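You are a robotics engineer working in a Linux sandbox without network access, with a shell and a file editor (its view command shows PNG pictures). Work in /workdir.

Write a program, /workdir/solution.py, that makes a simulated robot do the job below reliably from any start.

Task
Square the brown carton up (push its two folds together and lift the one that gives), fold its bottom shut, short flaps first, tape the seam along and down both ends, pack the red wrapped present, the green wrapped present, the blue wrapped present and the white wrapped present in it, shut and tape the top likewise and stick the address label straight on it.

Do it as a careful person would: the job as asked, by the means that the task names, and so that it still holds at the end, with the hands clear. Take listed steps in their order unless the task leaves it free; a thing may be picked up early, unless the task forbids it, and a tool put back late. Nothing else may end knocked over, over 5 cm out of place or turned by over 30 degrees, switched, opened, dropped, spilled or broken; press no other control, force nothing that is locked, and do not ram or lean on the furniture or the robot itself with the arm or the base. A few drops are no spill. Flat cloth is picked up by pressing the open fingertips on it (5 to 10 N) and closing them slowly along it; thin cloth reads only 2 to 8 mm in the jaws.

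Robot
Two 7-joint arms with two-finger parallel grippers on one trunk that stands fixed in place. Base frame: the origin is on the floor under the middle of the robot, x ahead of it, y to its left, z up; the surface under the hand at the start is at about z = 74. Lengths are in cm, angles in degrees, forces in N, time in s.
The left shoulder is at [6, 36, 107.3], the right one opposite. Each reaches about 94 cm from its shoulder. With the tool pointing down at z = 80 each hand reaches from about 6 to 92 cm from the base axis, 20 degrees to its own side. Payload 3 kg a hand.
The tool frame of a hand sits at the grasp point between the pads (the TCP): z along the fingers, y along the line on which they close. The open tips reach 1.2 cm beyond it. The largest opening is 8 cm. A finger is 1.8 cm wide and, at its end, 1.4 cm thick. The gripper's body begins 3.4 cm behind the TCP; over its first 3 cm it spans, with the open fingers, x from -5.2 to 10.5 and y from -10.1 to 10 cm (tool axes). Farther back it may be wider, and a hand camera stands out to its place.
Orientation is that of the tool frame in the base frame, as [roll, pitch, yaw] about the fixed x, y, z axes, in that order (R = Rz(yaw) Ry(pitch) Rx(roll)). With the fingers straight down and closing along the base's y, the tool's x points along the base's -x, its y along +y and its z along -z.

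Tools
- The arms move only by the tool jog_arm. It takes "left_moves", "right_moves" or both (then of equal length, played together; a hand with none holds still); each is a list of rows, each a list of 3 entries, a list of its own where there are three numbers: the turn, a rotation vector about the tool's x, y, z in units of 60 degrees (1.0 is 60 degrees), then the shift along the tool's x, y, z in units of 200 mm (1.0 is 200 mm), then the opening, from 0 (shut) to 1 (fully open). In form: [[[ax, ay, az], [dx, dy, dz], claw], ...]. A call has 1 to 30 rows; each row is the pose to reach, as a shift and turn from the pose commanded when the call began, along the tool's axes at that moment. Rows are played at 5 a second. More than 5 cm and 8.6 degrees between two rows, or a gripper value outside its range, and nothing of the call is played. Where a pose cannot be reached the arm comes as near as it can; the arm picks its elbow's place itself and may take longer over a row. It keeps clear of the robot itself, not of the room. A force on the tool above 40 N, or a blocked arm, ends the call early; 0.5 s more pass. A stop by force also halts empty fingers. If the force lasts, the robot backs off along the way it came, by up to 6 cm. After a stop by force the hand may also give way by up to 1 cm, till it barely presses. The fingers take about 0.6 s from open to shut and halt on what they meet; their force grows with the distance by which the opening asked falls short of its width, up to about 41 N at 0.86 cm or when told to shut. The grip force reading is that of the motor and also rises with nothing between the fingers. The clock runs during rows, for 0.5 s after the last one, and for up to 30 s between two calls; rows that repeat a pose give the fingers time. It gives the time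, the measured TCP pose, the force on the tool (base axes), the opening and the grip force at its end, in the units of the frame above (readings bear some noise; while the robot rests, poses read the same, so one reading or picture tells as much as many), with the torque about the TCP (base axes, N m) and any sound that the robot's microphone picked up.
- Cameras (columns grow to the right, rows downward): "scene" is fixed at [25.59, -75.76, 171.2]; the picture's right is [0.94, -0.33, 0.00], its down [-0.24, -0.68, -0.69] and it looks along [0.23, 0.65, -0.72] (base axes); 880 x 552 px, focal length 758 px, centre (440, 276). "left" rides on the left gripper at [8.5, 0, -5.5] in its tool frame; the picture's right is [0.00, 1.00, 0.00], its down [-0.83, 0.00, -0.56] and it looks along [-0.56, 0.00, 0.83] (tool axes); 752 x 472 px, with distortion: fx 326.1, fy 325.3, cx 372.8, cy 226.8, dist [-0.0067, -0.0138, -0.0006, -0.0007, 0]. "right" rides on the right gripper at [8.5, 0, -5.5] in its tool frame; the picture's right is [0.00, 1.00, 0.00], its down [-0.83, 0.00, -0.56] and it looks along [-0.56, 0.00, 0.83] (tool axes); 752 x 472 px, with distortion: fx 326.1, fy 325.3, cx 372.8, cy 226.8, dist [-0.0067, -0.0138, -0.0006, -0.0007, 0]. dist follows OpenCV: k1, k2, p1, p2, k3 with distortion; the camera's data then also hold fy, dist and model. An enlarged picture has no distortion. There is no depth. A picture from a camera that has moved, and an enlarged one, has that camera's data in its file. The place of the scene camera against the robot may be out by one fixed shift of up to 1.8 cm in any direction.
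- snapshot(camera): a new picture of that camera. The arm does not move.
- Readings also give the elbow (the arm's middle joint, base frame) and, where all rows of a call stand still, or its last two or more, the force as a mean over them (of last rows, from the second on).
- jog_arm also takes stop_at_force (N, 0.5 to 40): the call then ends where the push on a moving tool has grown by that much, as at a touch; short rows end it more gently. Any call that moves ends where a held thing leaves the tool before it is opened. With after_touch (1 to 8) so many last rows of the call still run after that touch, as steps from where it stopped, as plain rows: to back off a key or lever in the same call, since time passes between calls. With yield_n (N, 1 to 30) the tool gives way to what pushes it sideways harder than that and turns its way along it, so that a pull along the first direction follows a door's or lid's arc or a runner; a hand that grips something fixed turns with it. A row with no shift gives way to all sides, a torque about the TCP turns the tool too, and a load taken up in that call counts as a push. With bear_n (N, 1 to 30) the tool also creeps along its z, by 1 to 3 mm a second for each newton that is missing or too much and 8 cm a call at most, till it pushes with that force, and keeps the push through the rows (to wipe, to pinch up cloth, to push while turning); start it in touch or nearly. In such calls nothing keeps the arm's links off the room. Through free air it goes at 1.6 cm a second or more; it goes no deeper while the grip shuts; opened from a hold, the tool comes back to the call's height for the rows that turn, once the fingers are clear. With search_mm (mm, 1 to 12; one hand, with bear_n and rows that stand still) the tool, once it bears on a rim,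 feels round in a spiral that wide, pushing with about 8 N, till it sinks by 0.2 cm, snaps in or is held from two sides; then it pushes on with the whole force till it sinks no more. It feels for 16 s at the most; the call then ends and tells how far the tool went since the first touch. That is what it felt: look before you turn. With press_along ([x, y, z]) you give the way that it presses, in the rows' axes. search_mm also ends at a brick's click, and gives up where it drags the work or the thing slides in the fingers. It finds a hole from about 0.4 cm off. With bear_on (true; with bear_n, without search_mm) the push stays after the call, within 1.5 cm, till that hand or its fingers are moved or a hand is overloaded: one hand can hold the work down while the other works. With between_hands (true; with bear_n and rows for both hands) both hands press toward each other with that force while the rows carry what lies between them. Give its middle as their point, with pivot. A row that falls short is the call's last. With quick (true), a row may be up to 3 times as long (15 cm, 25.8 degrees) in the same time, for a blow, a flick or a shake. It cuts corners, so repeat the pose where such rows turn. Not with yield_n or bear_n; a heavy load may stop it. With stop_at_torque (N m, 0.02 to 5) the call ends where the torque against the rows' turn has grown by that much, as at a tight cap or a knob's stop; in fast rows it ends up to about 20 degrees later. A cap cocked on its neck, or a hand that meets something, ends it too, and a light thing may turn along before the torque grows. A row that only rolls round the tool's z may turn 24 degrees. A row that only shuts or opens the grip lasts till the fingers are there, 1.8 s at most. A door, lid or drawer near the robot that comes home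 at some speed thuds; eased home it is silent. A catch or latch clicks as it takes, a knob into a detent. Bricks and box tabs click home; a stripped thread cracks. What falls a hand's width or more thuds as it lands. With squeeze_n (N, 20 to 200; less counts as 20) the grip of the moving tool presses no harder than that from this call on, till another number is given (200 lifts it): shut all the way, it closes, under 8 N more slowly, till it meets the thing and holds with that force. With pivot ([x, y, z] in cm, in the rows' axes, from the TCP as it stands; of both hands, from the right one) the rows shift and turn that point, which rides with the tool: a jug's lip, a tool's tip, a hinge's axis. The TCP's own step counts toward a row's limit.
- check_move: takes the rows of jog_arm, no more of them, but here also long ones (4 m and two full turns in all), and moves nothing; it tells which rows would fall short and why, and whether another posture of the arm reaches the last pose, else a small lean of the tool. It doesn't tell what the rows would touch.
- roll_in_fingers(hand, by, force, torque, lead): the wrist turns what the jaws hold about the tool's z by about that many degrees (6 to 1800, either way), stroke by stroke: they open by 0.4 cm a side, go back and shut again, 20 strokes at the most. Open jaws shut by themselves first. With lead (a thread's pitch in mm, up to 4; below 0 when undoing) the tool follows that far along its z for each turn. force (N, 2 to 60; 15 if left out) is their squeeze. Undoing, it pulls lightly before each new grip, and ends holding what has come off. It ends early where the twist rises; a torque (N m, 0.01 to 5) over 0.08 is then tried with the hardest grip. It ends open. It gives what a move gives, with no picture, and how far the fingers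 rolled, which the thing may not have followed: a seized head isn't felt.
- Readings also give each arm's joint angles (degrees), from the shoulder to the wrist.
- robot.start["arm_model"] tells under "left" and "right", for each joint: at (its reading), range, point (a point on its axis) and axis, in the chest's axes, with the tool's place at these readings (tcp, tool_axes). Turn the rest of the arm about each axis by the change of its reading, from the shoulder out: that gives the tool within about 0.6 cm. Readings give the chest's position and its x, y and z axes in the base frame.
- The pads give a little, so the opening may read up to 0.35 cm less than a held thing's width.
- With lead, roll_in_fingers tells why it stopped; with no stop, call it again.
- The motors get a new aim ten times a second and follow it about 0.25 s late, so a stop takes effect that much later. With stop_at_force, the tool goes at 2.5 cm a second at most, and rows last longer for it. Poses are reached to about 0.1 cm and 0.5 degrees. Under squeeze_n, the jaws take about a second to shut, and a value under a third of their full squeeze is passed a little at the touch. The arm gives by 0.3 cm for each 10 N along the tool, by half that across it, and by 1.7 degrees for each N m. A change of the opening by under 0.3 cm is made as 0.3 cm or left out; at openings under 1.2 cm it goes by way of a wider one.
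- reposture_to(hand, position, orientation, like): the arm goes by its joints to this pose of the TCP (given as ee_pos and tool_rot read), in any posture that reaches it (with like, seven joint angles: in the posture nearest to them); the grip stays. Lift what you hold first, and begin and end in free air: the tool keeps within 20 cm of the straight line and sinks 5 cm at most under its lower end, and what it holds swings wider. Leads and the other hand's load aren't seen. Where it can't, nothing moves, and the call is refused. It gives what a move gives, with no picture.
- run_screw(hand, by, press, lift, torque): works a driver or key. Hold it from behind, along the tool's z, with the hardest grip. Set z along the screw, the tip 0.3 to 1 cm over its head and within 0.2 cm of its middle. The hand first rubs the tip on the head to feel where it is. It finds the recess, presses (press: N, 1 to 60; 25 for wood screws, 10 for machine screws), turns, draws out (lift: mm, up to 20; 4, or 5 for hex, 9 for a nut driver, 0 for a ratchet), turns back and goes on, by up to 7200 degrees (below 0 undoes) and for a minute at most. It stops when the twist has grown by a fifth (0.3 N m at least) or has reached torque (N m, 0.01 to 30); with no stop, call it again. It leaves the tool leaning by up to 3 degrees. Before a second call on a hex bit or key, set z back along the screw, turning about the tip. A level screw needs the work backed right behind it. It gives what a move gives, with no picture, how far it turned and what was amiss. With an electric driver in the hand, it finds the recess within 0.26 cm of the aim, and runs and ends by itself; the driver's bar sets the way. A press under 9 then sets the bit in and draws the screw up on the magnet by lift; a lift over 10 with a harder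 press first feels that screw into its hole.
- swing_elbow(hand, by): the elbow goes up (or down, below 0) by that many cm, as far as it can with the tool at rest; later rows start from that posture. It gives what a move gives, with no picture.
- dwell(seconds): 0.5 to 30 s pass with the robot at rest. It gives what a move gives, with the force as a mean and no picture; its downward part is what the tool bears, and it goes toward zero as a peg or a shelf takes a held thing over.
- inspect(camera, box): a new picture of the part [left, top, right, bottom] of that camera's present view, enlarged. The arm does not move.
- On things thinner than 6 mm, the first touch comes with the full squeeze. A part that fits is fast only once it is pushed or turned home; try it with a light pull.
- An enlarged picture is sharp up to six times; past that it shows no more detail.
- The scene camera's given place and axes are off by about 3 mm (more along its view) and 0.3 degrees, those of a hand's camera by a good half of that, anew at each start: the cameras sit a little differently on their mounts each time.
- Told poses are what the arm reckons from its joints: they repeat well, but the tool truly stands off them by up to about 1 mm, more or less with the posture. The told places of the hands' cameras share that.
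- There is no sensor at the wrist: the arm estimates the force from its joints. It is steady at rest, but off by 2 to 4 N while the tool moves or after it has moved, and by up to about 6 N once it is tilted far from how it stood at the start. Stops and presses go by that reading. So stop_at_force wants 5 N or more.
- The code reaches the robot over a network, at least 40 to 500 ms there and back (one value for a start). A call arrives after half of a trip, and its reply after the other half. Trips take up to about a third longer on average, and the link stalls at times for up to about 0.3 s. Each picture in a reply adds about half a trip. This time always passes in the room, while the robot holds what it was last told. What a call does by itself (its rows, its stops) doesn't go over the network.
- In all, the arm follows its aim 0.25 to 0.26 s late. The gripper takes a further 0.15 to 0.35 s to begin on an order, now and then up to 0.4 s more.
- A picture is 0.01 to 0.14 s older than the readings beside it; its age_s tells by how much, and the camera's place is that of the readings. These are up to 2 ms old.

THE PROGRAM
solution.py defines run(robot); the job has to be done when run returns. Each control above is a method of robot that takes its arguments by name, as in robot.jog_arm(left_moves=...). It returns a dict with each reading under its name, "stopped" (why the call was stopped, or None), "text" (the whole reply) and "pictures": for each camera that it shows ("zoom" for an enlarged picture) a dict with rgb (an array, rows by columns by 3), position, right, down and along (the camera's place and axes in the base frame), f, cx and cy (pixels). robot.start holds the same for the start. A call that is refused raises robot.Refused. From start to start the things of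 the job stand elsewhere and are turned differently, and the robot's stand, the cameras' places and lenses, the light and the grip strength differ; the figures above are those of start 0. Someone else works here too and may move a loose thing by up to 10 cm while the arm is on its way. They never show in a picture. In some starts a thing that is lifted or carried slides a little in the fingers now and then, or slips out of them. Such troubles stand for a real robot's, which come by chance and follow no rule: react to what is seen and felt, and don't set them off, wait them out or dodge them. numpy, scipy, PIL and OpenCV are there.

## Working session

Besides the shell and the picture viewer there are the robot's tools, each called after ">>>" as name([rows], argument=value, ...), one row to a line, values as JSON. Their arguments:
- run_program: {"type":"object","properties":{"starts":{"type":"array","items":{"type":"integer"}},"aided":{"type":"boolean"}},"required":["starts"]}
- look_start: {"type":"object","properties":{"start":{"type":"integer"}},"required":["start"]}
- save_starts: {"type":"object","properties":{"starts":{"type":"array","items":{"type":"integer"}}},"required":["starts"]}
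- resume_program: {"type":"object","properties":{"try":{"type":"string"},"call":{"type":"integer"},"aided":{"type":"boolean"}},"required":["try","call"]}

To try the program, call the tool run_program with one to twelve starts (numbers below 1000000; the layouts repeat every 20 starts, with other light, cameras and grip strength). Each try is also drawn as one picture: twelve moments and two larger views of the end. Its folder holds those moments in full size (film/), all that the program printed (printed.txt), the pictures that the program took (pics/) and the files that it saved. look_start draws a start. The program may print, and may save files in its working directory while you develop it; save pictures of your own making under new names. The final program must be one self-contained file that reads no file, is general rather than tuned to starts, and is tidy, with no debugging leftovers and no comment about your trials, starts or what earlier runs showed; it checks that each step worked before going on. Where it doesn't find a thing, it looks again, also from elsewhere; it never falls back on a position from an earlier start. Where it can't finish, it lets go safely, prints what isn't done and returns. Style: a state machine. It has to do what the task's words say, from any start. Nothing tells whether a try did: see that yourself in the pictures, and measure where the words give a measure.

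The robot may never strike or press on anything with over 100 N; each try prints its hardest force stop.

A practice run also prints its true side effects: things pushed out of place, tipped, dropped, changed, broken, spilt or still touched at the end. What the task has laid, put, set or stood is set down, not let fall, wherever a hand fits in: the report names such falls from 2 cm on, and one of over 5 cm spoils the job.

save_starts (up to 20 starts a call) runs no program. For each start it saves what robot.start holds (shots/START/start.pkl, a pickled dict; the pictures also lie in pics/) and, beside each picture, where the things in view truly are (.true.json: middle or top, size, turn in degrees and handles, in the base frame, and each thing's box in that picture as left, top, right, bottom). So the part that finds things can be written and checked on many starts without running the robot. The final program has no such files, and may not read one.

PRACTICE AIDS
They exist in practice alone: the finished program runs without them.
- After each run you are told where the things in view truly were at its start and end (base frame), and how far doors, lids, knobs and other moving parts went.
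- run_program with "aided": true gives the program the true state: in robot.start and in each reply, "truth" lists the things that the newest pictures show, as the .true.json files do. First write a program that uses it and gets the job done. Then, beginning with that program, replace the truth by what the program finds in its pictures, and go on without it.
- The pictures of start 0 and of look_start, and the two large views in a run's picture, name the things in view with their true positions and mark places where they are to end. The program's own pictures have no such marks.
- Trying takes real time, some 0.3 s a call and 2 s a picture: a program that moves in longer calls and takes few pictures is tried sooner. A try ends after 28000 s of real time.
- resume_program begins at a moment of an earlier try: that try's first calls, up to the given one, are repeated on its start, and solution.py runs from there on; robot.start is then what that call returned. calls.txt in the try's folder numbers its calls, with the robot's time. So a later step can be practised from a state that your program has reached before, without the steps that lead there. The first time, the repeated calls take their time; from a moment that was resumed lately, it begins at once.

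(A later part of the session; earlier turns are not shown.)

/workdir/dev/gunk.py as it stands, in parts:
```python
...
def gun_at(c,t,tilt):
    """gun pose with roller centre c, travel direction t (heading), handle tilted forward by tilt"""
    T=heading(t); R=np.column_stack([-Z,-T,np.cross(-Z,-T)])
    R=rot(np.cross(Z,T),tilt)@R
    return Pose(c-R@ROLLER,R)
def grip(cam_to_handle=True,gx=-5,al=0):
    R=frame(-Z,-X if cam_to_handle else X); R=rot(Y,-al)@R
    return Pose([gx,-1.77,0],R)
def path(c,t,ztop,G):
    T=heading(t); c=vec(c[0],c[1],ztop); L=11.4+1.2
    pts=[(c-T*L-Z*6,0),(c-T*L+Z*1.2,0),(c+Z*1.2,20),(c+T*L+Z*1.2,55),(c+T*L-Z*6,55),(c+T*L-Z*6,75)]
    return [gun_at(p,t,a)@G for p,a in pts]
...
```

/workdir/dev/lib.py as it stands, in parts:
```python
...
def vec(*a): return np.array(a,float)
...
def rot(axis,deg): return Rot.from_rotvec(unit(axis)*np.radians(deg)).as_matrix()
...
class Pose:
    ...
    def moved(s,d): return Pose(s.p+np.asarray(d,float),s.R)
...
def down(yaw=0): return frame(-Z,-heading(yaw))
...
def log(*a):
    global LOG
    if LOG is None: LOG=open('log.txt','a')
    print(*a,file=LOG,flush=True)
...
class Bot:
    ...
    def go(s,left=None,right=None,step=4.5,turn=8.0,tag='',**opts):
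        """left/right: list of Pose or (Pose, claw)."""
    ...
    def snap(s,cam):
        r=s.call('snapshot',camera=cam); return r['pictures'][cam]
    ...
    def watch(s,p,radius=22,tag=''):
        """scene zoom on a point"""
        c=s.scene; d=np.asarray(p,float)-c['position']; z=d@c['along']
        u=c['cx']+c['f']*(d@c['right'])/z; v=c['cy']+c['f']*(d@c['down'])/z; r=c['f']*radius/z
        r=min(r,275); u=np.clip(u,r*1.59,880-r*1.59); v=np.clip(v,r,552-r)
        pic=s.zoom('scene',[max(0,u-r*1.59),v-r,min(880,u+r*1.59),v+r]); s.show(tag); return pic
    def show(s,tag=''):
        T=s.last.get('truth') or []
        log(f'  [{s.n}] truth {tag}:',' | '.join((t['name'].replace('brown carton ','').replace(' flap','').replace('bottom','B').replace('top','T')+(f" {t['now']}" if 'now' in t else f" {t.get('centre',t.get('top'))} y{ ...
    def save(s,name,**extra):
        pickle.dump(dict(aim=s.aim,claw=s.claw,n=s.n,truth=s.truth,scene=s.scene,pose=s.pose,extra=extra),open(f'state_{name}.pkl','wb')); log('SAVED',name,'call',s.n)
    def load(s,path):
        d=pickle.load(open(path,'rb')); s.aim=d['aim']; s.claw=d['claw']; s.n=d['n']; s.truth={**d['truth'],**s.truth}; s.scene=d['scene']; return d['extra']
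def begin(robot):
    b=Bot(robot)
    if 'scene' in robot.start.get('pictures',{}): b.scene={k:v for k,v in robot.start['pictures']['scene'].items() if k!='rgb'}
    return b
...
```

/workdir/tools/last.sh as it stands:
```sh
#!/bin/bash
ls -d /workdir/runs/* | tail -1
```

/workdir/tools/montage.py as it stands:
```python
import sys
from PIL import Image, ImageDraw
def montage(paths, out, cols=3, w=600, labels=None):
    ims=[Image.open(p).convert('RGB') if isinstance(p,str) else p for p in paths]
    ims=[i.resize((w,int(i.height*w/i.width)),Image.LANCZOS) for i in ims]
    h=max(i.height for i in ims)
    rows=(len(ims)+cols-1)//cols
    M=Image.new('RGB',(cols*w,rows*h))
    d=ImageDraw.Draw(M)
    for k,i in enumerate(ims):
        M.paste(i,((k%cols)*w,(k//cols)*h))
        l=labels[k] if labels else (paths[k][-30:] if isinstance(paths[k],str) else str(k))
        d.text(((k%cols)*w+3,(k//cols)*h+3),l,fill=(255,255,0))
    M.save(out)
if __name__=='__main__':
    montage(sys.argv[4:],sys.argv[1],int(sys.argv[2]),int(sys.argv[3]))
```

```bash
cd /workdir && cat dev/cam.py dev/kin.py dev/gunk.py && ls runs tools && cat tools/lg.sh tools/p.sh && cat solution.py
```

```text
import numpy as np, json, cv2
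from PIL import Image
def load(path):
    c=json.load(open(path.replace('.png','.json'))); c={k:(np.array(v) if isinstance(v,list) else v) for k,v in c.items()}
    c['rgb']=np.array(Image.open(path).convert('RGB')); return c
def KD(c): return np.array([[c['f'],0,c['cx']],[0,c.get('fy',c['f']),c['cy']],[0,0,1.]]), np.array(c.get('dist',np.zeros(5)),float)
def axes(c): return np.array([c['right'],c['down'],c['along']],float)
def project(c,P):
    P=np.asarray(P,float); q=(P.reshape(-1,3)-c['position'])@axes(c).T
    K,D=KD(c); x=q[:,0]/q[:,2]; y=q[:,1]/q[:,2]; r2=x*x+y*y; r2c=np.minimum(r2,2.5); k=1+D[0]*r2c+D[1]*r2c*r2c
    u=K[0,0]*(x*k+2*D[2]*x*y+D[3]*(r2+2*x*x))+K[0,2]; v=K[1,1]*(y*k+D[2]*(r2+2*y*y)+2*D[3]*x*y)+K[1,2]
    return np.stack([u,v],-1).reshape(P.shape[:-1]+(2,))
def rays(c,uv):
    K,D=KD(c); n=cv2.undistortPoints(np.asarray(uv,float).reshape(-1,1,2),K,D).reshape(-1,2)
    return np.c_[n,np.ones(len(n))]@axes(c)
def onplane(c,uv,p0,n=(0,0,1)):
    if np.isscalar(p0): p0=np.array([0,0,p0])
    r=rays(c,uv); n=np.array(n,float); t=((p0-c['position'])@n)/(r@n); return c['position']+r*t[:,None]
def rectify(c,o,ex,ey,rx,ry,res=20):
    xs=np.arange(rx[0],rx[1],1/res); ys=np.arange(ry[1],ry[0],-1/res)
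    G=np.asarray(o,float)+xs[None,:,None]*np.asarray(ex,float)+ys[:,None,None]*np.asarray(ey,float)
    uv=project(c,G).astype(np.float32); return cv2.remap(c['rgb'],uv[...,0],uv[...,1],cv2.INTER_CUBIC)
def grid(im,rx,ry,res,every=1,lab=2):
    im=im.copy(); ov=im.copy()
    for x in range(int(np.ceil(rx[0])),int(rx[1])+1):
        if x%every==0: u=int((x-rx[0])*res); cv2.line(ov,(u,0),(u,im.shape[0]),(0,255,255) if x%5==0 else (255,255,255),1)
    for y in range(int(np.ceil(ry[0])),int(ry[1])+1):
        if y%every==0: v=int((ry[1]-y)*res); cv2.line(ov,(0,v),(im.shape[1],v),(0,255,255) if y%5==0 else (255,255,255),1)
    im=cv2.addWeighted(im,.75,ov,.25,0)
    for x in range(int(np.ceil(rx[0])),int(rx[1])+1):
        if x%lab==0: cv2.putText(im,str(x),(int((x-rx[0])*res)+2,12),0,.4,(255,255,0),1)
    for y in range(int(np.ceil(ry[0])),int(ry[1])+1):
        if y%lab==0: cv2.putText(im,str(y),(2,int((ry[1]-y)*res)-2),0,.4,(255,255,0),1)
    return im
from lib import *
import pickle
M=pickle.load(open('/workdir/shots/0/start.pkl','rb'))['arm_model']
CH=vec(0,0,107.28)
def rod(a,t):
    K=np.array([[0,-a[2],a[1]],[a[2],0,-a[0]],[-a[1],a[0],0]]); return np.eye(3)+np.sin(t)*K+(1-np.cos(t))*K@K
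def fk(h,q):
    m=M[h]; R=np.eye(3); p=np.zeros(3); A=[];P=[]
    for i in range(7):
        a=unit(m['axis'][i]); c=np.array(m['point'][i]); A.append(R@a); P.append(R@c+p+CH)
        Q=rod(a,np.radians(q[i]-m['at'][i])); p=p+R@(c-Q@c); R=R@Q
    return Pose(R@np.array(m['tcp'])+p+CH,R@np.array(m['tool_axes']).T),np.array(A),np.array(P)
def ik(h,T,q,it=60,pull=0.0):
    q=np.array(q,float); lo,hi=np.array(M[h]['range']).T; mid=(lo+hi)/2; half=(hi-lo)/2
    for k in range(it):
        F,A,P=fk(h,q); e=np.r_[(T.p-F.p)/20,np.radians(rotvec(T.R@F.R.T))]
        if np.abs(e).max()<2e-4 and k>2: break
        J=np.vstack([np.cross(A,F.p-P).T/20,A.T])
        u=(q-mid)/half; w=1/(1+ 30*np.abs(u)**8); Jw=J*w
        Ji=Jw.T@np.linalg.inv(Jw@J.T+1e-4*np.eye(6))
        g=-0.05*np.sign(u)*np.abs(u)**7*(k<it-15)
        d=Ji@e+(np.eye(7)-Ji@J)@g; d*=min(1,0.25/max(np.abs(d).max(),1e-9))
        q=np.clip(q+np.degrees(d),lo,hi)
    F,_,P=fk(h,q); return q,F.gap(T),np.min(np.minimum(q-lo,hi-q)),P
def follow(h,poses,q=None,verbose=True):
    q=np.array(M[h]['at']) if q is None else q; cur=fk(h,q)[0]; worst=(0,0,999)
    for T in poses:
        d,a=cur.gap(T); n=int(max(1,d/5,a/10)); w=[0,0,999]
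        for k in range(1,n+1):
            q,g,m,P=ik(h,cur.toward(T,k/n),q); w=[max(w[0],g[0]),max(w[1],g[1]),min(w[2],m)]
        cur=T; worst=(max(worst[0],w[0]),max(worst[1],w[1]),min(worst[2],w[2]))
        if verbose: print(h[0],T,np.round(q).astype(int).tolist(),'err %.1f %.1f margin %.0f'%tuple(w),'elbow',P[3].round().tolist(),'wrist',P[5].round().tolist())
    return q,worst
from kin import *
ROLLER=vec(14.15,-5.15,0)
def gun_at(c,t,tilt):
    """gun pose with roller centre c, travel direction t (heading), handle tilted forward by tilt"""
    T=heading(t); R=np.column_stack([-Z,-T,np.cross(-Z,-T)])
    R=rot(np.cross(Z,T),tilt)@R
    return Pose(c-R@ROLLER,R)
def grip(cam_to_handle=True,gx=-5,al=0):
    R=frame(-Z,-X if cam_to_handle else X); R=rot(Y,-al)@R
    return Pose([gx,-1.77,0],R)
def path(c,t,ztop,G):
    T=heading(t); c=vec(c[0],c[1],ztop); L=11.4+1.2
    pts=[(c-T*L-Z*6,0),(c-T*L+Z*1.2,0),(c+Z*1.2,20),(c+T*L+Z*1.2,55),(c+T*L-Z*6,55),(c+T*L-Z*6,75)]
    return [gun_at(p,t,a)@G for p,a in pts]
if __name__=='__main__':
  for camh in (True,False):
    G=grip(camh)
    for t in (90,120,150,180,210):
      for c in ((42,-5),(52,-5),(62,-5)):
        start=[Pose([50,-42,95],down(0 if camh else 180 ))]
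        if not camh: start=[Pose([50,-42,95],down(90))]+start
        P=path(c,t,92,G)
        q,w=follow('right',start+[P[0].moved([0,0,5])],verbose=False)
        q0=q
        q,w=follow('right',P,q,verbose=False)
        print(camh,t,c,np.round(q0).astype(int).tolist(),np.round(q).astype(int).tolist(),'err %.1f %.1f margin %.0f'%w)
runs:
002_start0
003_start10
004_start10
005_start10
006_start10
007_start10
008_start10
009_start10
010_start10
011_start10
012_start10
013_start10
014_start10
015_start10
016_start10
017_start10

tools:
last.sh
lg.sh
montage.py
p.sh
v.sh
#!/bin/bash
# short log of the newest run
cd /workdir; d=${RUN:-$(tools/last.sh)}
cat $d/log.txt | sed -E "s/ z\[[^]]*\] x\[[^]]*\]\)//; s/ M\[[^]]*\]//; s/, 'stops so far.*//; s/\{'stops so far.*//; s/\(the readings.*//; s/[a-z]+ T -?[0-9]\.[0-9] \| //g" | grep -v '^#.*t=[0-9.]* *$' | cut -c1-${W:-240} | sed -n "${1:-1,\$p}"
#!/bin/bash
# montage of last N pictures: p.sh N cols width [glob]
cd /workdir; d=${RUN:-$(tools/last.sh)}
python3 tools/montage.py view/m.png ${2:-3} ${3:-500} $(ls $d/pics/*${4}*.png | tail -${1:-6})
import sys; sys.path.insert(0,'/workdir/dev')
from lib import *
def run(robot):
    b=begin(robot); b.load('/workdir/runs/015_start10/state_m.pkl')
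    H=vec(48.9,-6.5,91.65)
    def L(a): return Pose(H+vec(0,0,6.3),down(-90)).turned(Y,-a,H)
    R=Pose([64.1,-19.5,98.0],rot(X,15)@down(90))
    b.go(left=(L(0).moved([0,3,8]),3),right=(R.moved([0,-8,8]),3))
    b.go(left=L(0).moved([0,0,4]),right=R.moved([0,0,4])); b.go(left=L(0),right=R,step=1)
    b.go(left=(L(0),0),right=(R,0))
    for a0,a1 in ((0,25),(25,50),(50,75),(75,100)):
        r=b.go(left=[L(a) for a in np.linspace(a0,a1,7)[1:]]); b.snap('left'); b.show(str(a1))
        if r or np.linalg.norm(b.moment['left'])>1.5: break
    b.go(left=[L(a) for a in np.linspace(a1,a1/2,7)[1:]]); b.go(left=(b.aim['left'],8)); b.snap('left'); b.show('rest')
```

```bash
cd /workdir && for r in 008 009 010 011 012 013 015; do echo "=== $r"; cat runs/${r}_start10/solution.py; done; nproc; free -g
```

```text
=== 008
import sys; sys.path.insert(0,'/workdir/dev')
from lib import *
def run(robot):
    b=begin(robot); b.load('/workdir/runs/007_start10/state_b.pkl')
    x=61.5
    L0,R0=b.pose['left'],b.pose['right']
    tip=vec(-0.9,0,0.5)
    A0,C0=L0@tip,R0@tip
    log(A0,C0)
    B=vec(x,-16.7,74.35)
    def AC(th,psi):
        a=np.radians(th-psi); p=np.radians(psi)
        return B+22*vec(0,np.cos(a),np.sin(a)), B+15*vec(0,-np.cos(p),np.sin(p))
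    a,c=AC(37.5,0); dA=A0-a; dC=C0-c; log(dA,dC)
    def hands(th,psi,tilt):
        a,c=AC(th,psi)
        RL=rot(X,-tilt)@down(-90); RR=rot(X,tilt)@down(90)
        return Pose(a+dA-RL@tip,RL),Pose(c+dC-RR@tip,RR)
    def path(s0,s1,n=10):
        H=[hands(*(np.array(s0)+(np.array(s1)-np.array(s0))*f)) for f in np.linspace(0,1,n+1)[1:]]
        return b.go(left=[h[0] for h in H],right=[h[1] for h in H])
    S=[(37.5,0,0),(60,25,10),(90,40,20)]
    for s0,s1 in zip(S,S[1:]):
        path(s0,s1); b.watch([x,-13,85],30,tag=str(s1))
    b.save('c')
    S=[(90,40,20),(80,35,20),(70,25,20),(60,15,20)]
    for s0,s1 in zip(S,S[1:]):
        path(s0,s1,5); b.watch([x,-13,85],30,tag=str(s1))
=== 009
import sys; sys.path.insert(0,'/workdir/dev')
from lib import *
def run(robot):
    b=begin(robot); b.load('/workdir/runs/008_start10/state_c.pkl')
    x=61.5
    tip=vec(-0.9,0,0.5)
    B=vec(x,-16.7,74.35)
    def AC(th,psi):
        a=np.radians(th-psi); p=np.radians(psi)
        return B+22*vec(0,np.cos(a),np.sin(a)), B+15*vec(0,-np.cos(p),np.sin(p))
    dA=vec(0.28,0.52,0.04); dC=vec(-0.02,-0.09,0.5)
    def hands(th,psi,tilt):
        a,c=AC(th,psi)
        RL=rot(X,-tilt)@down(-90); RR=rot(X,tilt)@down(90)
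        return Pose(a+dA-RL@tip,RL),Pose(c+dC-RR@tip,RR)
    def path(s0,s1,n=10):
        H=[hands(*(np.array(s0)+(np.array(s1)-np.array(s0))*f)) for f in np.linspace(0,1,n+1)[1:]]
        return b.go(left=[h[0] for h in H],right=[h[1] for h in H])
    S=[(90,40,20),(115,60,32),(140,80,42),(125,68,36),(110,57,30),(95,45,25),(80,35,20),(60,15,20)]
    for s0,s1 in zip(S,S[1:]):
        path(s0,s1,6); b.snap('left'); b.show(str(s1))
    b.go(left=b.aim['left'].moved([0,6,6]),right=b.aim['right'].moved([0,-3,12]),step=1)
    b.go(left=Pose([45,15,110],down(-45)),right=Pose([40,-45,110],down(45)))
    b.snap('left'); b.show('free'); b.watch([x,-13,85],30,tag='free'); b.save('d')
=== 010
import sys; sys.path.insert(0,'/workdir/dev')
from lib import *
def run(robot):
    b=begin(robot); b.load('/workdir/runs/009_start10/state_d.pkl')
    # carton frame: origin centre of front wall's inner face
    def hands(O,pitch,th,back=0):
        t=np.radians(th); w=vec(0,-np.cos(t),np.sin(t)); n=vec(0,np.sin(t),np.cos(t))
        Q=rot(Y,pitch); out=[]
        for s in (1,-1):
            p=vec(-11.5,11*s,0)+0.2*s*n+9*w
            z=np.cos(np.radians(25))*X-np.sin(np.radians(25))*w
            P=Pose(O+Q@p,Q@frame(z,w)); out.append(P.moved(-back*P.R[:,2]))
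        return out
    O=vec(61.7,-5.3,74.4)
    b.go(left=(Pose([42,10,105],down(-100)),5),right=(Pose([42,-25,105],down(100)),5))
    b.go(left=Pose([42,8,100],down(-179)),right=Pose([42,-22,100],down(179)))
    L,R=hands(O,0,63,6); b.go(left=L.moved([0,0,6]),right=R.moved([0,0,6])); b.go(left=L,right=R)
    b.snap('left'); b.snap('right')
    L,R=hands(O,0,63); b.go(left=L,right=R,step=1.5)
    b.go(left=(L,0),right=(R,0))
    H=[hands(O+vec(0,0,1),0,t) for t in np.linspace(63,90,6)]
    b.go(left=[h[0] for h in H],right=[h[1] for h in H]); b.snap('left'); b.show('squared')
    b.save('e')
    H=[]
    for f in np.linspace(0,1,16)[1:]:
        a=np.radians(90*f); H.append(hands(vec(61.7-14*f,-8*f-5.3*(1-f),74.4+12.5*np.sin(a)+1.5),90*f,90))
    b.go(left=[h[0] for h in H],right=[h[1] for h in H]); b.snap('left'); b.show('up')
    L,R=hands(vec(47.7,-8,86.6),90,90); b.go(left=L,right=R,step=0.5); b.snap('left'); b.show('down')
    b.save('f')
    b.go(left=(L,5),right=(R,5))
    b.go(left=L.moved([0,0,10]),right=R.moved([0,0,10]))
    b.snap('left'); b.show('free'); b.watch([55,-8,85],25,tag='free'); b.save('g')
=== 011
import sys; sys.path.insert(0,'/workdir/dev')
from lib import *
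def run(robot):
    b=begin(robot); b.load('/workdir/runs/008_start10/state_c.pkl')
    x=61.5
    tip=vec(-0.9,0,0.5)
    dA=vec(0.28,0.52,0.04); dC=vec(-0.02,-0.09,0.5)
    def hands(th,psi,tl,tr,by,bx):
        B=vec(bx,by,74.35); a=np.radians(th-psi); p=np.radians(psi)
        a,c=B+22*vec(0,np.cos(a),np.sin(a)), B+15*vec(0,-np.cos(p),np.sin(p))
        RL=rot(X,-tl)@down(-90); RR=rot(X,tr)@down(90)
        return Pose(a+dA-RL@tip,RL),Pose(c+dC-RR@tip,RR)
    def path(s0,s1,n=10):
        H=[hands(*(np.array(s0)+(np.array(s1)-np.array(s0))*f)) for f in np.linspace(0,1,n+1)[1:]]
        return b.go(left=[h[0] for h in H],right=[h[1] for h in H])
    S=[(90,40,20,20,-16.7,x),(115,60,32,32,-16.7,x),(135,75,42,42,-16.7,x)]
    for s0,s1 in zip(S,S[1:]): path(s0,s1,6)
    b.wait(8); b.snap('left'); b.show('135')
    S=[S[-1],(130,40,45,20,-10,x),(120,15,50,5,-6,x),(110,0,50,0,-4,x)]
    for s0,s1 in zip(S,S[1:]): path(s0,s1,8); b.snap('left'); b.show(str(s1))
    b.save('h')
    S=[S[-1],(100,0,50,0,-4,x),(90,0,50,0,-4,x),(80,0,50,0,-4,x),(70,0,50,0,-4,x),(60,0,50,0,-4,x)]
    for s0,s1 in zip(S,S[1:]): path(s0,s1,6); b.snap('left'); b.show(str(s1))
    b.watch([x,-13,85],30,tag='end')
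=== 012
import sys; sys.path.insert(0,'/workdir/dev')
from lib import *
def run(robot):
    b=begin(robot); b.load('/workdir/runs/009_start10/state_d.pkl')
    b.go(left=look_pose(vec(52,26,104),vec(58,-10,90),Z) if 0 else Pose([52,20,100],rot(X,-25)@down(-90)))
    def hand(H,g,r=6):
        d=vec(-np.cos(np.radians(g)),0,np.sin(np.radians(g)))
        return Pose(H+r*d,frame(-d,-Y))
    H=vec(56.65,-12.1,87.9)
    P=hand(H,40); P0=Pose([50.7,-12.1,88.3],P.R)
    b.go(right=(Pose([42,-14,100],down(90)),8))
    b.go(right=[P0.moved([-4,0,3]),P0]); b.snap('left'); b.show('at')
    b.go(right=[(P0.toward(P,f),8*(1-f)) for f in np.linspace(0,1,9)[1:]]); b.grip('right',0); b.snap('left'); b.show('pinched')
    for g,dz in ((55,3),(70,7),(90,12),(90,16),(110,16),(130,16)):
        b.go(right=hand(H+vec(-dz*0.3,0,dz),g),step=1.5,turn=4); b.snap('left'); b.show(f'{g} {dz}')
    b.save('i')
=== 013
import sys; sys.path.insert(0,'/workdir/dev')
from lib import *
def run(robot):
    b=begin(robot); b.load('/workdir/runs/012_start10/state_i.pkl')
    b.go(left=Pose([52,28,108],rot(X,-25)@down(-90)))
    b.go(right=Pose([64,-14,103],down(90)),step=2,turn=4)
    b.go(right=Pose([64,-14,98.9],down(90)),step=0.7); b.snap('left'); b.show('down'); log(b.truth['brown carton left bottom flap'],b.truth['brown carton back wall'])
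    b.save('j')
    t=b.truth['brown carton left bottom flap']; H=vec(*t['pivot']); H[0]=t['centre'][0]; H[1]=t['centre'][1]
    ax=unit(t['axis']); n=np.cross(ax,Z); n=n if n[1]<0 else -n
    def at(a,r=6):
        a=np.radians(a); d=Z*np.cos(a)+n*np.sin(a); m=n*np.cos(a)-Z*np.sin(a)
        R=rot(np.cross(Z,n),-25)@frame(-Z,-n)
        return (Pose(H+r*d-0.5*m-R@vec(-0.9,0,1.2),R),0)
    P=at(-8)[0]; b.go(left=[(P.moved([0,4,8]),0),(P,0)]); b.wait(0.5)
    for a0,a1 in ((-8,15),(15,30),(30,60),(60,90),(90,120)):
        b.go(left=[at(a) for a in np.linspace(a0,a1,8)[1:]]); b.snap('left'); b.show(str(a1))
    b.go(left=b.aim['left'].moved([0,0,12]),step=1.5); b.snap('left'); b.show('free'); b.wait(10); b.snap('left'); b.show('free'); b.watch([58,-12,88],25)
    b.save('k')
=== 015
import sys; sys.path.insert(0,'/workdir/dev')
from lib import *
def run(robot):
    b=begin(robot); b.load('/workdir/runs/013_start10/state_k.pkl')
    b.grip('right',4); b.go(right=b.aim['right'].moved([0,0,10])); b.go(right=(Pose([55,-32,110],down(0)),0))
    T=30
    def tip(h,s,z):
        n=-Y if h=='left' else Y; H=vec(52.0,-2.35,91.3) if h=='left' else vec(52.0,-24.35,91.3)
        R=rot(np.cross(Z,n),-T)@down(0)
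        return (Pose(H+n*s+Z*z-R@vec(0,0,1.2),R),0)
    def arc(h,a,r=4.5):
        t=np.radians(a); m=vec(np.cos(t),-np.sin(t),0)[:2]; e=1.4*vec(np.cos(np.radians(T)),np.sin(np.radians(T)))
        c=r*vec(np.sin(t),np.cos(t))-0.4*m-m*abs(m@e)-(np.eye(2)-np.outer(m,m))@e*np.cos(t)
        return tip(h,*c)
    def both(f,*a,**k): return b.go(**{h:[f(h,*x) for x in a] for h in SIDES},**k)
    both(tip,(-3,13)); both(tip,(-2.3,4)); b.wait(0.5); b.snap('right'); b.show('start')
    for a0,a1 in ((0,20),(20,45),(45,70),(70,90)):
        both(arc,*[(a,) for a in np.linspace(a0,a1,6)[1:]]); b.watch([56,-13,92],22,str(a1))
    b.save('l')
    both(arc,(100,4),(110,3.6),(120,3.3),step=0.4); b.watch([56,-13,92],22,'120')
    both(arc,(90,),(60,),(30,),(10,),step=0.5); both(tip,(-3,13))
    b.snap('right'); b.show('free')
    b.save('m')
2
               total        used        free      shared  buff/cache   available
Mem:               3           0           3           0           0           3
Swap:              0           0           0
```

View /workdir/shots/10/pics/000_scene.png

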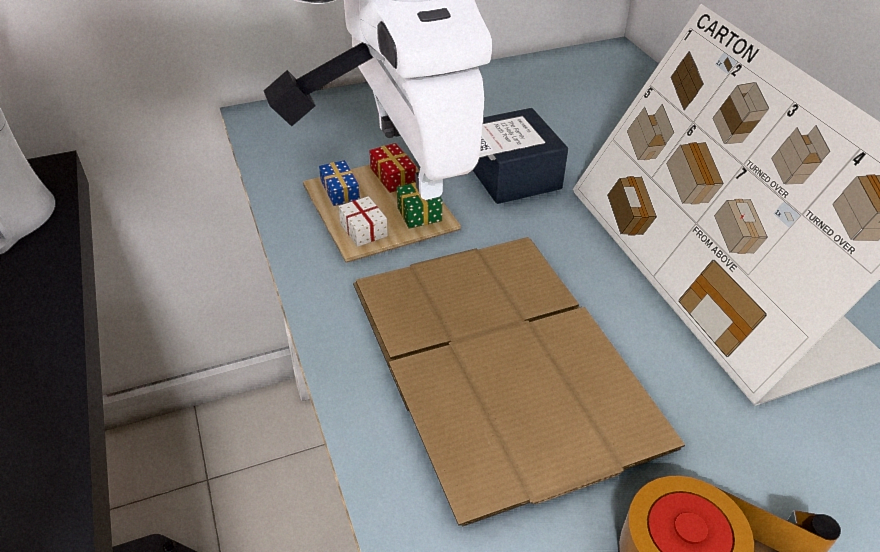

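```bash
cd /workdir && ls view pics shots/10 shots/10/pics runs/002_start0/pics runs/003_start10/pics; for r in 005 006 007; do echo "=== $r"; cat runs/${r}_start10/solution.py; done; cat shots/10/pics/000_scene.true.json | head -c 5000
```

```text
pics:

runs/002_start0/pics:
000_left.json
000_left.png
000_right.json
000_right.png
000_scene.json
000_scene.png
001_zoom.json
001_zoom.png
002_zoom.json
002_zoom.png
003_zoom.json
003_zoom.png
004_zoom.json
004_zoom.png
005_zoom.json
005_zoom.png
006_zoom.json
006_zoom.png
007_zoom.json
007_zoom.png
008_zoom.json
008_zoom.png

runs/003_start10/pics:
000_left.json
000_left.png
000_right.json
000_right.png
000_scene.json
000_scene.png
004_right.json
004_right.png

shots/10:
pics
start.pkl

shots/10/pics:
000_left.json
000_left.png
000_left.true.json
000_right.json
000_right.png
000_right.true.json
000_scene.json
000_scene.png
000_scene.true.json

view:
m.png
m0.png
m1.png
m2.png
=== 005
import sys; sys.path.insert(0,'/workdir/dev')
from lib import *
def run(robot):
    b=begin(robot)
    x=61.5
    L=Pose([x,5+0.9+1.5,75.4],down(-90)); R=Pose([x,-32-0.9-1.5,75.4],down(90))
    b.go(left=(L.moved([0,0,10]),4),right=(R.moved([0,0,10]),4))
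    b.go(left=L,right=R,step=2)
    b.go(left=L.moved([0,-1.4,0]),step=1)
    b.save('a')
    b.go(right=R.moved([0,3,0]),step=0.2,stop_at_force=8)
    b.watch([x,-13,80],25)
    P=b.aim['right']
    def at(th): return P.moved([0,15*(1-np.cos(np.radians(th))),15*np.sin(np.radians(th))])
    for a0,a1 in ((0,8),(8,20),(20,35),(35,50)):
        b.go(right=[at(t) for t in np.linspace(a0,a1,6)[1:]])
        b.watch([x,-13,80],25,tag=str(a1))
    b.save('b')
    b.go(right=[at(t) for t in np.linspace(50,0,12)[1:]])
    b.watch([x,-13,80],25,tag='back')
=== 006
import sys; sys.path.insert(0,'/workdir/dev')
from lib import *
def run(robot):
    b=begin(robot); b.load('/workdir/runs/005_start10/state_a.pkl')
    x=61.5
    R=b.aim['right']
    b.go(right=R.moved([0,3,0]),step=0.2,stop_at_force=8)
    for i in range(3):
        b.go(right=b.aim['right'].moved([0,0.15,0])); b.report('',['left'])
    P=b.aim['right']
    def at(th): return P.moved([0,15*(1-np.cos(np.radians(th))),15*np.sin(np.radians(th))])
    for a0,a1 in ((0,4),(4,10),(10,20),(20,35),(35,50)):
        b.go(right=[at(t) for t in np.linspace(a0,a1,6)[1:]])
        b.watch([x,-13,80],25,tag=str(a1))
    b.save('b')
    b.go(right=P.moved([0,-1,14]),step=1)
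    b.watch([x,-13,80],25,tag='back')
=== 007
import sys; sys.path.insert(0,'/workdir/dev')
from lib import *
def run(robot):
    b=begin(robot); b.load('/workdir/runs/005_start10/state_a.pkl')
    x=61.5
    R=b.aim['right']
    b.go(right=R.moved([0,3,0]),step=0.2,stop_at_force=8)
    b.go(right=b.aim['right'].moved([0,0.6,0]),left=b.aim['left'].moved([0,-0.6,0]),step=0.2)
    b.save('a')
    P=b.aim['left']
    def at(th): return P.moved([0,-22*(1-np.cos(np.radians(th))),22*np.sin(np.radians(th))])
    for a0,a1 in ((0,3),(3,7),(7,14),(14,22),(22,35)):
        if b.go(left=[at(t) for t in np.linspace(a0,a1,6)[1:]]): break
        if a1==3: b.zoom('left',[276,270,476,400]); b.zoom('right',[276,270,476,400])
        b.snap('right'); b.show(str(a1))
    b.save('b')
{"time_s": 0.0, "things": [{"name": "brown carton", "centre": [61.5, -6.0, 74.2], "size": [22.0, 10.1, 0.4], "yaw": -90.0, "tilt": 0, "foot_top_z": [74.0, 74.3]}, {"name": "wrapped present", "centre": [60.8, 24.4, 76.5], "size": [7.0, 4.4, 3.4], "yaw": -83.0, "tilt": 0, "foot_top_z": [74.8, 78.2], "box": [369, 143, 416, 193]}, {"name": "brown carton inside", "top": [57.0, -6.0, 81.8], "size": [20.8, 13.8], "yaw": -90.0}, {"name": "wrapped present", "centre": [61.4, 14.4, 76.7], "size": [5.0, 5.0, 3.8], "yaw": -90.0, "tilt": 0, "foot_top_z": [74.8, 78.6], "box": [397, 183, 443, 229]}, {"name": "wrapped present", "centre": [52.4, 23.8, 76.2], "size": [6.6, 4.0, 2.8], "yaw": -88.0, "tilt": 0, "foot_top_z": [74.8, 77.6], "box": [319, 160, 360, 206]}, {"name": "wrapped present", "centre": [53.0, 13.8, 76.4], "size": [5.6, 4.6, 3.2], "yaw": -81.0, "tilt": 0, "foot_top_z": [74.8, 78.0], "box": [339, 196, 388, 247]}, {"name": "address label", "centre": [75.4, 19.5, 81.5], "size": [7.6, 11.4, 0.0], "yaw": -90.0, "tilt":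 0, "foot_top_z": [81.4, 81.6], "box": [479, 116, 545, 157]}, {"name": "brown carton back bottom flap", "centre": [52.6, -21.0, 75.1], "handles": [[49.6, -24.6, 75.1]], "moves": "turns", "axis": [0.0, -1.0, 0.0], "pivot": [56.4, -21.0, 75.1], "now": 0.0, "shut_open": [90.0, 0.0], "box": [389, 345, 530, 526]}, {"name": "brown carton front bottom flap", "centre": [52.6, -6.0, 74.2], "handles": [[49.6, -2.4, 74.2]], "moves": "turns", "axis": [0.0, 1.0, 0.0], "pivot": [56.4, -6.0, 74.2], "now": 0.0, "shut_open": [90.0, 0.0], "box": [353, 282, 448, 411]}, {"name": "brown carton right bottom flap", "centre": [53.0, -24.5, 74.4], "handles": [[50.0, -22.1, 74.4]], "moves": "turns", "axis": [0.0, 1.0, -0.03], "pivot": [56.8, -24.5, 74.4], "now": -0.0, "shut_open": [90.0, 0.0], "box": [462, 501, 531, 527]}, {"name": "brown carton left bottom flap", "centre": [53.0, -2.5, 74.8], "handles": [[50.0, -4.9, 74.9]], "moves": "turns", "axis": [0.0, -1.0, 0.03], "pivot": [56.8, -2.5, 74.8], "now": 0.0, "shut_open": [90.0, 0.0], "box": [356, 266, 452, 359]}, {"name": "brown carton back wall", "centre": [61.5, -21.0, 75.1], "moves": "turns", "axis": [-1.0, 0.0, 0.0], "pivot": [61.5, -32.0, 74.9], "now": 178.0, "shut_open": [90.0, 0.0], "box": [449, 320, 624, 504]}, {"name": "present board", "centre": [56.9, 19.1, 74.4], "size": [19.0, 17.0, 0.8], "yaw": -86.0, "tilt": 0, "foot_top_z": [74.0, 74.8], "box": [303, 155, 461, 263]}, {"name": "brown carton right wall", "centre": [61.5, -24.5, 74.4], "moves": "turns", "axis": [-1.0, 0.0, 0.0], "pivot": [61.5, -17.0, 74.3], "now": 2.0, "shut_open": [90.0, 0.0], "box": [534, 473, 620, 504]}, {"name": "brown carton left wall", "centre": [61.5, -2.5, 74.8], "moves": "turns", "axis": [-1.0, 0.0, 0.0], "pivot": [61.5, -10.0, 74.9], "now": 2.0, "shut_open":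 [90.0, 0.0], "box": [410, 248, 525, 342]}, {"name": "brown carton back top flap", "centre": [70.4, -21.0, 75.1], "handles": [[73.4, -21.0, 75.1]], "moves": "turns", "axis": [0.0, 1.0, 0.0], "pivot": [66.6, -21.0, 75.1], "now": 0.0, "shut_open": [90.0, 0.0], "box": [529, 307, 685, 468]}]}
```

```bash
cd /workdir && python3 tools/montage.py view/m.png 3 620 runs/002_start0/pics/00[1-8]_zoom.png; python3 -c "
from PIL import Image; print(Image.open('view/m.png').size)"
```

```text
(1860, 1167)
```

View /workdir/view/m.png

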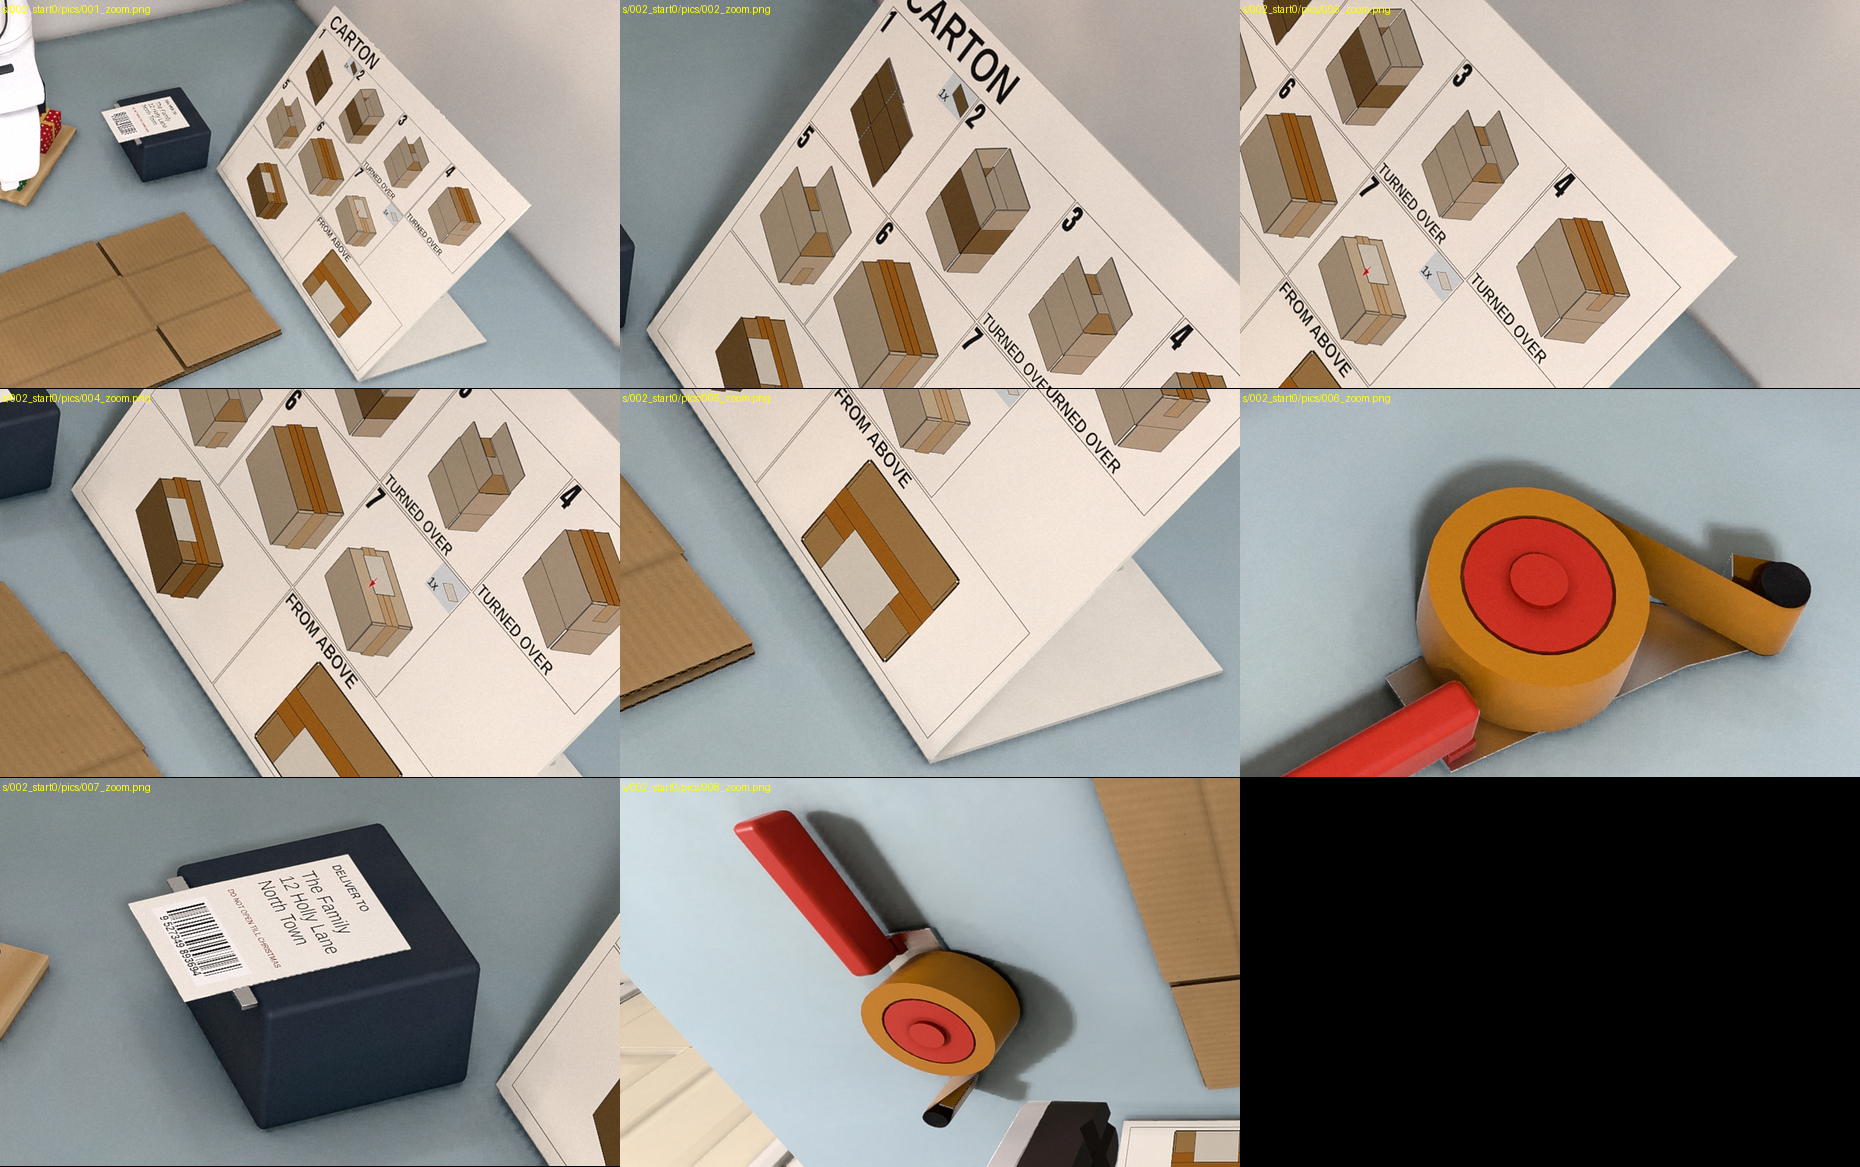

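```bash
cd /workdir && python3 -c "
import json
for c in ('right','left'):
  for t in json.load(open(f'shots/10/pics/000_{c}.true.json'))['things']:
    if 'carton' not in t['name']: print(c,t)
"
cat > solution.py <<'E'
import sys; sys.path.insert(0,'/workdir/dev')
from lib import *
from gunk import gun_at, grip
def run(robot):
    b=begin(robot)
    b.go(right=Pose([50,-42,105],down(0))); b.snap('right')
    t=b.truth['red tape gun']; log(t)
    W=Pose(t['centre'],rot(Z,t['yaw'])); G=grip(True,-5); P=W@G
    b.go(right=[(P.moved([0,0,8]),6),(P,6)],left=(Pose([61,-2,90],down(-90)),0),step=3)
    b.grip('right',0); b.snap('right'); b.watch(W.p,18,'gripped')
    b.go(right=P.moved([0,0,20]),step=2); b.snap('right'); b.show('lifted')
    def gun(x,z,tilt): return gun_at(vec(x,-20,z),180,tilt)@G
    b.go(right=gun(70,86,0)); b.snap('right'); b.show('upright'); b.watch([68,-20,92],20)
    b.go(left=Pose([61,-2,78],down(-90))); b.go(left=Pose([61,-2,76.1],down(-90)),step=0.4)
    b.save('a',G=G,W=W)
E
```

```text
right {'name': 'wrapped present', 'centre': [60.8, 24.4, 76.5], 'size': [7.0, 4.4, 3.4], 'yaw': -83.0, 'tilt': 0, 'foot_top_z': [74.8, 78.2], 'box': [643, 168, 733, 218]}
right {'name': 'wrapped present', 'centre': [61.4, 14.4, 76.7], 'size': [5.0, 5.0, 3.8], 'yaw': -90.0, 'tilt': 0, 'foot_top_z': [74.8, 78.6], 'box': [572, 173, 645, 224]}
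right {'name': 'wrapped present', 'centre': [52.4, 23.8, 76.2], 'size': [6.6, 4.0, 2.8], 'yaw': -88.0, 'tilt': 0, 'foot_top_z': [74.8, 77.6], 'box': [672, 102, 764, 149]}
right {'name': 'wrapped present', 'centre': [53.0, 13.8, 76.4], 'size': [5.6, 4.6, 3.2], 'yaw': -81.0, 'tilt': 0, 'foot_top_z': [74.8, 78.0], 'box': [591, 100, 674, 159]}
right {'name': 'address label', 'centre': [75.4, 19.5, 81.5], 'size': [7.6, 11.4, 0.0], 'yaw': -90.0, 'tilt': 0, 'foot_top_z': [81.4, 81.6], 'box': [580, 274, 671, 334]}
right {'name': 'present board', 'centre': [56.9, 19.1, 74.4], 'size': [19.0, 17.0, 0.8], 'yaw': -86.0, 'tilt': 0, 'foot_top_z': [74.0, 74.8], 'box': [551, 73, 765, 221]}
left {'name': 'wrapped present', 'centre': [60.8, 24.4, 76.5], 'size': [7.0, 4.4, 3.4], 'yaw': -83.0, 'tilt': 0, 'foot_top_z': [74.8, 78.2], 'box': [342, 158, 406, 208]}
left {'name': 'wrapped present', 'centre': [61.4, 14.4, 76.7], 'size': [5.0, 5.0, 3.8], 'yaw': -90.0, 'tilt': 0, 'foot_top_z': [74.8, 78.6], 'box': [264, 163, 317, 215]}
left {'name': 'wrapped present', 'centre': [52.4, 23.8, 76.2], 'size': [6.6, 4.0, 2.8], 'yaw': -88.0, 'tilt': 0, 'foot_top_z': [74.8, 77.6], 'box': [335, 88, 401, 134]}
left {'name': 'wrapped present', 'centre': [53.0, 13.8, 76.4], 'size': [5.6, 4.6, 3.2], 'yaw': -81.0, 'tilt': 0, 'foot_top_z': [74.8, 78.0], 'box': [239, 89, 309, 148]}
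left {'name': 'address label', 'centre': [75.4, 19.5, 81.5], 'size': [7.6, 11.4, 0.0], 'yaw': -90.0, 'tilt': 0, 'foot_top_z': [81.4, 81.6], 'box': [305, 266, 367, 327]}
left {'name': 'present board', 'centre': [56.9, 19.1, 74.4], 'size': [19.0, 17.0, 0.8], 'yaw': -86.0, 'tilt': 0, 'foot_top_z': [74.0, 74.8], 'box': [229, 61, 410, 212]}
```

>>> run_program(starts=[10], aided=true)

```text
start 10: the program ran to its end; ended at 19 s after 13 calls; force stops 0; side effects: parcel left is still touched; parcel gun is still touched; picture: runs/018_start10/film.png
truly, at the start (base frame, cm): brown carton middle [61.5, -6.0, 74.2], turned -90.0 degrees; wrapped present middle [60.8, 24.4, 76.5], turned -83.0 degrees; brown carton inside top [57.0, -6.0, 81.8], turned -90.0 degrees; wrapped present middle [61.4, 14.4, 76.7], turned -90.0 degrees; wrapped present middle [52.4, 23.8, 76.2], turned -88.0 degrees; wrapped present middle [53.0, 13.8, 76.4], turned -81.0 degrees; address label middle [75.4, 19.5, 81.5], turned -90.0 degrees; brown carton back bottom flap middle [52.6, -21.0, 75.1], turned to 0.0 degrees (shut 90.0, open 0.0); brown carton front bottom flap middle [52.6, -6.0, 74.2], turned to 0.0 degrees (shut 90.0, open 0.0); brown carton right bottom flap middle [53.0, -24.5, 74.4], turned to -0.0 degrees (shut 90.0, open 0.0); brown carton left bottom flap middle [53.0, -2.5, 74.8], turned to 0.0 degrees (shut 90.0, open 0.0); brown carton back wall middle [61.5, -21.0, 75.1], turned to 178.0 degrees (shut 90.0, open 0.0); present board middle [56.9, 19.1, 74.4], turned -86.0 degrees; brown carton right wall middle [61.5, -24.5, 74.4], turned to 2.0 degrees (shut 90.0, open 0.0); brown carton left wall middle [61.5, -2.5, 74.8], turned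 to 2.0 degrees (shut 90.0, open 0.0); brown carton back top flap middle [70.4, -21.0, 75.1], turned to 0.0 degrees (shut 90.0, open 0.0)
truly, at the end (base frame, cm): brown carton middle [61.5, -6.0, 74.2], turned -90.0 degrees; wrapped present middle [60.8, 24.4, 76.5], turned -83.0 degrees; brown carton inside top [57.0, -6.0, 81.9], turned -90.0 degrees; wrapped present middle [61.4, 14.4, 76.7], turned -90.0 degrees; wrapped present middle [52.4, 23.8, 76.2], turned -88.0 degrees; wrapped present middle [53.0, 13.8, 76.4], turned -81.0 degrees; address label middle [75.4, 19.5, 81.5], turned -90.0 degrees; brown carton left wall middle [61.5, -2.5, 74.8], turned to 2.0 degrees (shut 90.0, open 0.0); red tape gun middle [75.1, -20.0, 100.1], turned 55.0 degrees; brown carton left bottom flap middle [53.0, -2.5, 74.8], turned to 0.0 degrees (shut 90.0, open 0.0); brown carton left top flap middle [70.0, -2.5, 74.8], turned to 0.0 degrees (shut 90.0, open 0.0); brown carton front bottom flap middle [52.6, -6.0, 74.2], turned to 0.0 degrees (shut 90.0, open 0.0); brown carton front top flap middle [70.4, -6.0, 74.2], turned to 0.0 degrees (shut 90.0, open 0.0); brown carton back wall middle [61.5, -21.0, 75.1], turned to 178.0 degrees (shut 90.0, open 0.0); brown carton back bottom flap middle [52.6, -21.0, 75.1], turned to 0.0 degrees (shut 90.0, open 0.0); brown carton back top flap middle [70.4, -21.0, 75.1], turned to 0.0 degrees (shut 90.0, open 0.0)
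truly, parts that move: brown carton back bottom flap turns from 90 (shut) to 0 (open) degrees: 0 at the start, 0 to 0 on the way, 0 at the end; brown carton front bottom flap turns from 90 (shut) to 0 (open) degrees: 0 at the start, 0 to 0 on the way, 0 at the end; brown carton right bottom flap turns from 90 (shut) to 0 (open) degrees: -0 at the start, -0 to -0 on the way, -0 at the end; brown carton left bottom flap turns from 90 (shut) to 0 (open) degrees: 0 at the start, 0 to 0 on the way, 0 at the end; brown carton back wall turns from 90 (shut) to 0 (open) degrees: 178 at the start, 178 to 178 on the way, 178 at the end; brown carton right wall turns from 90 (shut) to 0 (open) degrees: 2 at the start, 2 to 2 on the way, 2 at the end; brown carton left wall turns from 90 (shut) to 0 (open) degrees: 2 at the start, 2 to 2 on the way, 2 at the end; brown carton back top flap turns from 90 (shut) to 0 (open) degrees: 0 at the start, 0 to 0 on the way, 0 at the end
```

```bash
cd /workdir && cat runs/018_start10/log.txt | cut -c1-330; tools/p.sh 6 3 600
```

```text
#1 t=2.0  
    r P([49.97, -42.03, 105.0] z[-0.0, 0.0, -1.0] x[-1.0, -0.0, 0.0]) err [-0.03, -0.03, 0.0] 0.2 F[0.6, 1.4, -0.9] M[-0.05, 0.17, -0.21] o8.0 g0.1 q[5, -17, -13, 140, -4, 57, -5]
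{'name': 'red tape gun', 'centre': [63.5, -43.0, 76.9], 'size': [30.7, 12.5, 5.8], 'yaw': 10.0, 'tilt': 0, 'foot_top_z': [74.0, 79.8], 'handles': [[54.6, -46.3, 76.9]]}
#3 t=6.4  
    l P([61.02, -1.96, 89.98] z[-0.0, 0.0, -1.0] x[-0.01, 1.0, 0.0]) err [0.02, 0.04, -0.02] 0.3 F[-0.6, 2.0, 0.4] M[-0.24, -0.09, -0.08] o0.0 g25.6 q[18, 34, 19, 99, -14, 50, -47]
    r P([58.84, -45.59, 76.87] z[0.0, -0.0, -1.0] x[-0.98, -0.18, 0.0]) err [-0.04, 0.02, -0.03] 0.2 F[1.8, 0.8, -1.0] M[-0.09, 0.13, -0.01] o5.89 g0.2 q[0, 31, -9, 128, 11, 22, -28]
#4 t=8.0 grip 
    r P([58.83, -45.58, 76.88] z[-0.0, -0.0, -1.0] x[-0.98, -0.18, 0.0]) err [-0.05, 0.03, -0.02] 0.2 F[-1.1, 0.0, 2.7] M[0.36, 0.23, 0.15] o2.18 g34.3 q[0, 31, -8, 128, 11, 22, -28]
  [6] truth gripped: red tape gun [63.5, -43.0, 76.9] y10.0 t0 | right wall 2.0 | left wall 2.0 | brown carton [61.5, -6.0, 74.2] y-90.0 t0
#7 t=11.1  
    r P([58.87, -45.61, 96.91] z[-0.01, -0.01, -1.0] x[-0.98, -0.17, 0.01]) err [-0.01, 0.0, 0.01] 0.7 F[0.7, -0.1, -6.9] M[-0.11, 0.3, -0.04] o2.18 g33.8 q[5, 6, -15, 127, 2, 47, -21]
  [8] truth lifted: red tape gun [63.5, -43.0, 96.9] y10.0 t0 | back wall 178.0 | left wall 2.0 | brown carton [61.5, -6.0, 74.2] y-90.0 t0
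#9 t=15.3  
    r P([73.38, -20.08, 105.05] z[-0.0, 1.0, 0.0] x[-0.0, -0.0, 1.0]) err [-0.0, -0.08, -0.1] 0.2 F[-1.6, -1.4, -9.3] M[0.23, -0.18, -0.12] o2.18 g34.3 q[-4, 36, -1, 92, 88, 94, 52]
  [10] truth upright: red tape gun [75.1, -20.0, 100.1] y102.0 t90 | back wall 178.0 | left wall 2.0 | brown carton [61.5, -6.0, 74.2] y-90.0 t0
  [11] truth : red tape gun [75.1, -20.0, 100.1] y77.0 t90 | back wall 178.0 | left wall 2.0 | brown carton [61.5, -6.0, 74.2] y-90.0 t0
#12 t=17.0  
    l P([61.07, -2.03, 78.03] z[-0.0, 0.0, -1.0] x[-0.01, 1.0, 0.0]) err [0.07, -0.03, 0.03] 0.3 F[-1.1, 0.9, 2.0] M[-0.08, -0.16, -0.09] o0.0 g25.7 q[20, 46, 16, 97, -18, 40, -44]
#13 t=18.6  
    l P([61.12, -2.03, 76.21] z[-0.0, -0.0, -1.0] x[-0.01, 1.0, -0.0]) err [0.12, -0.03, 0.11] 0.3 F[-0.7, -2.2, 4.4] M[0.23, -0.13, 0.06] o0.0 g26.2 q[21, 48, 15, 96, -18, 38, -44]
SAVED a call 13
```

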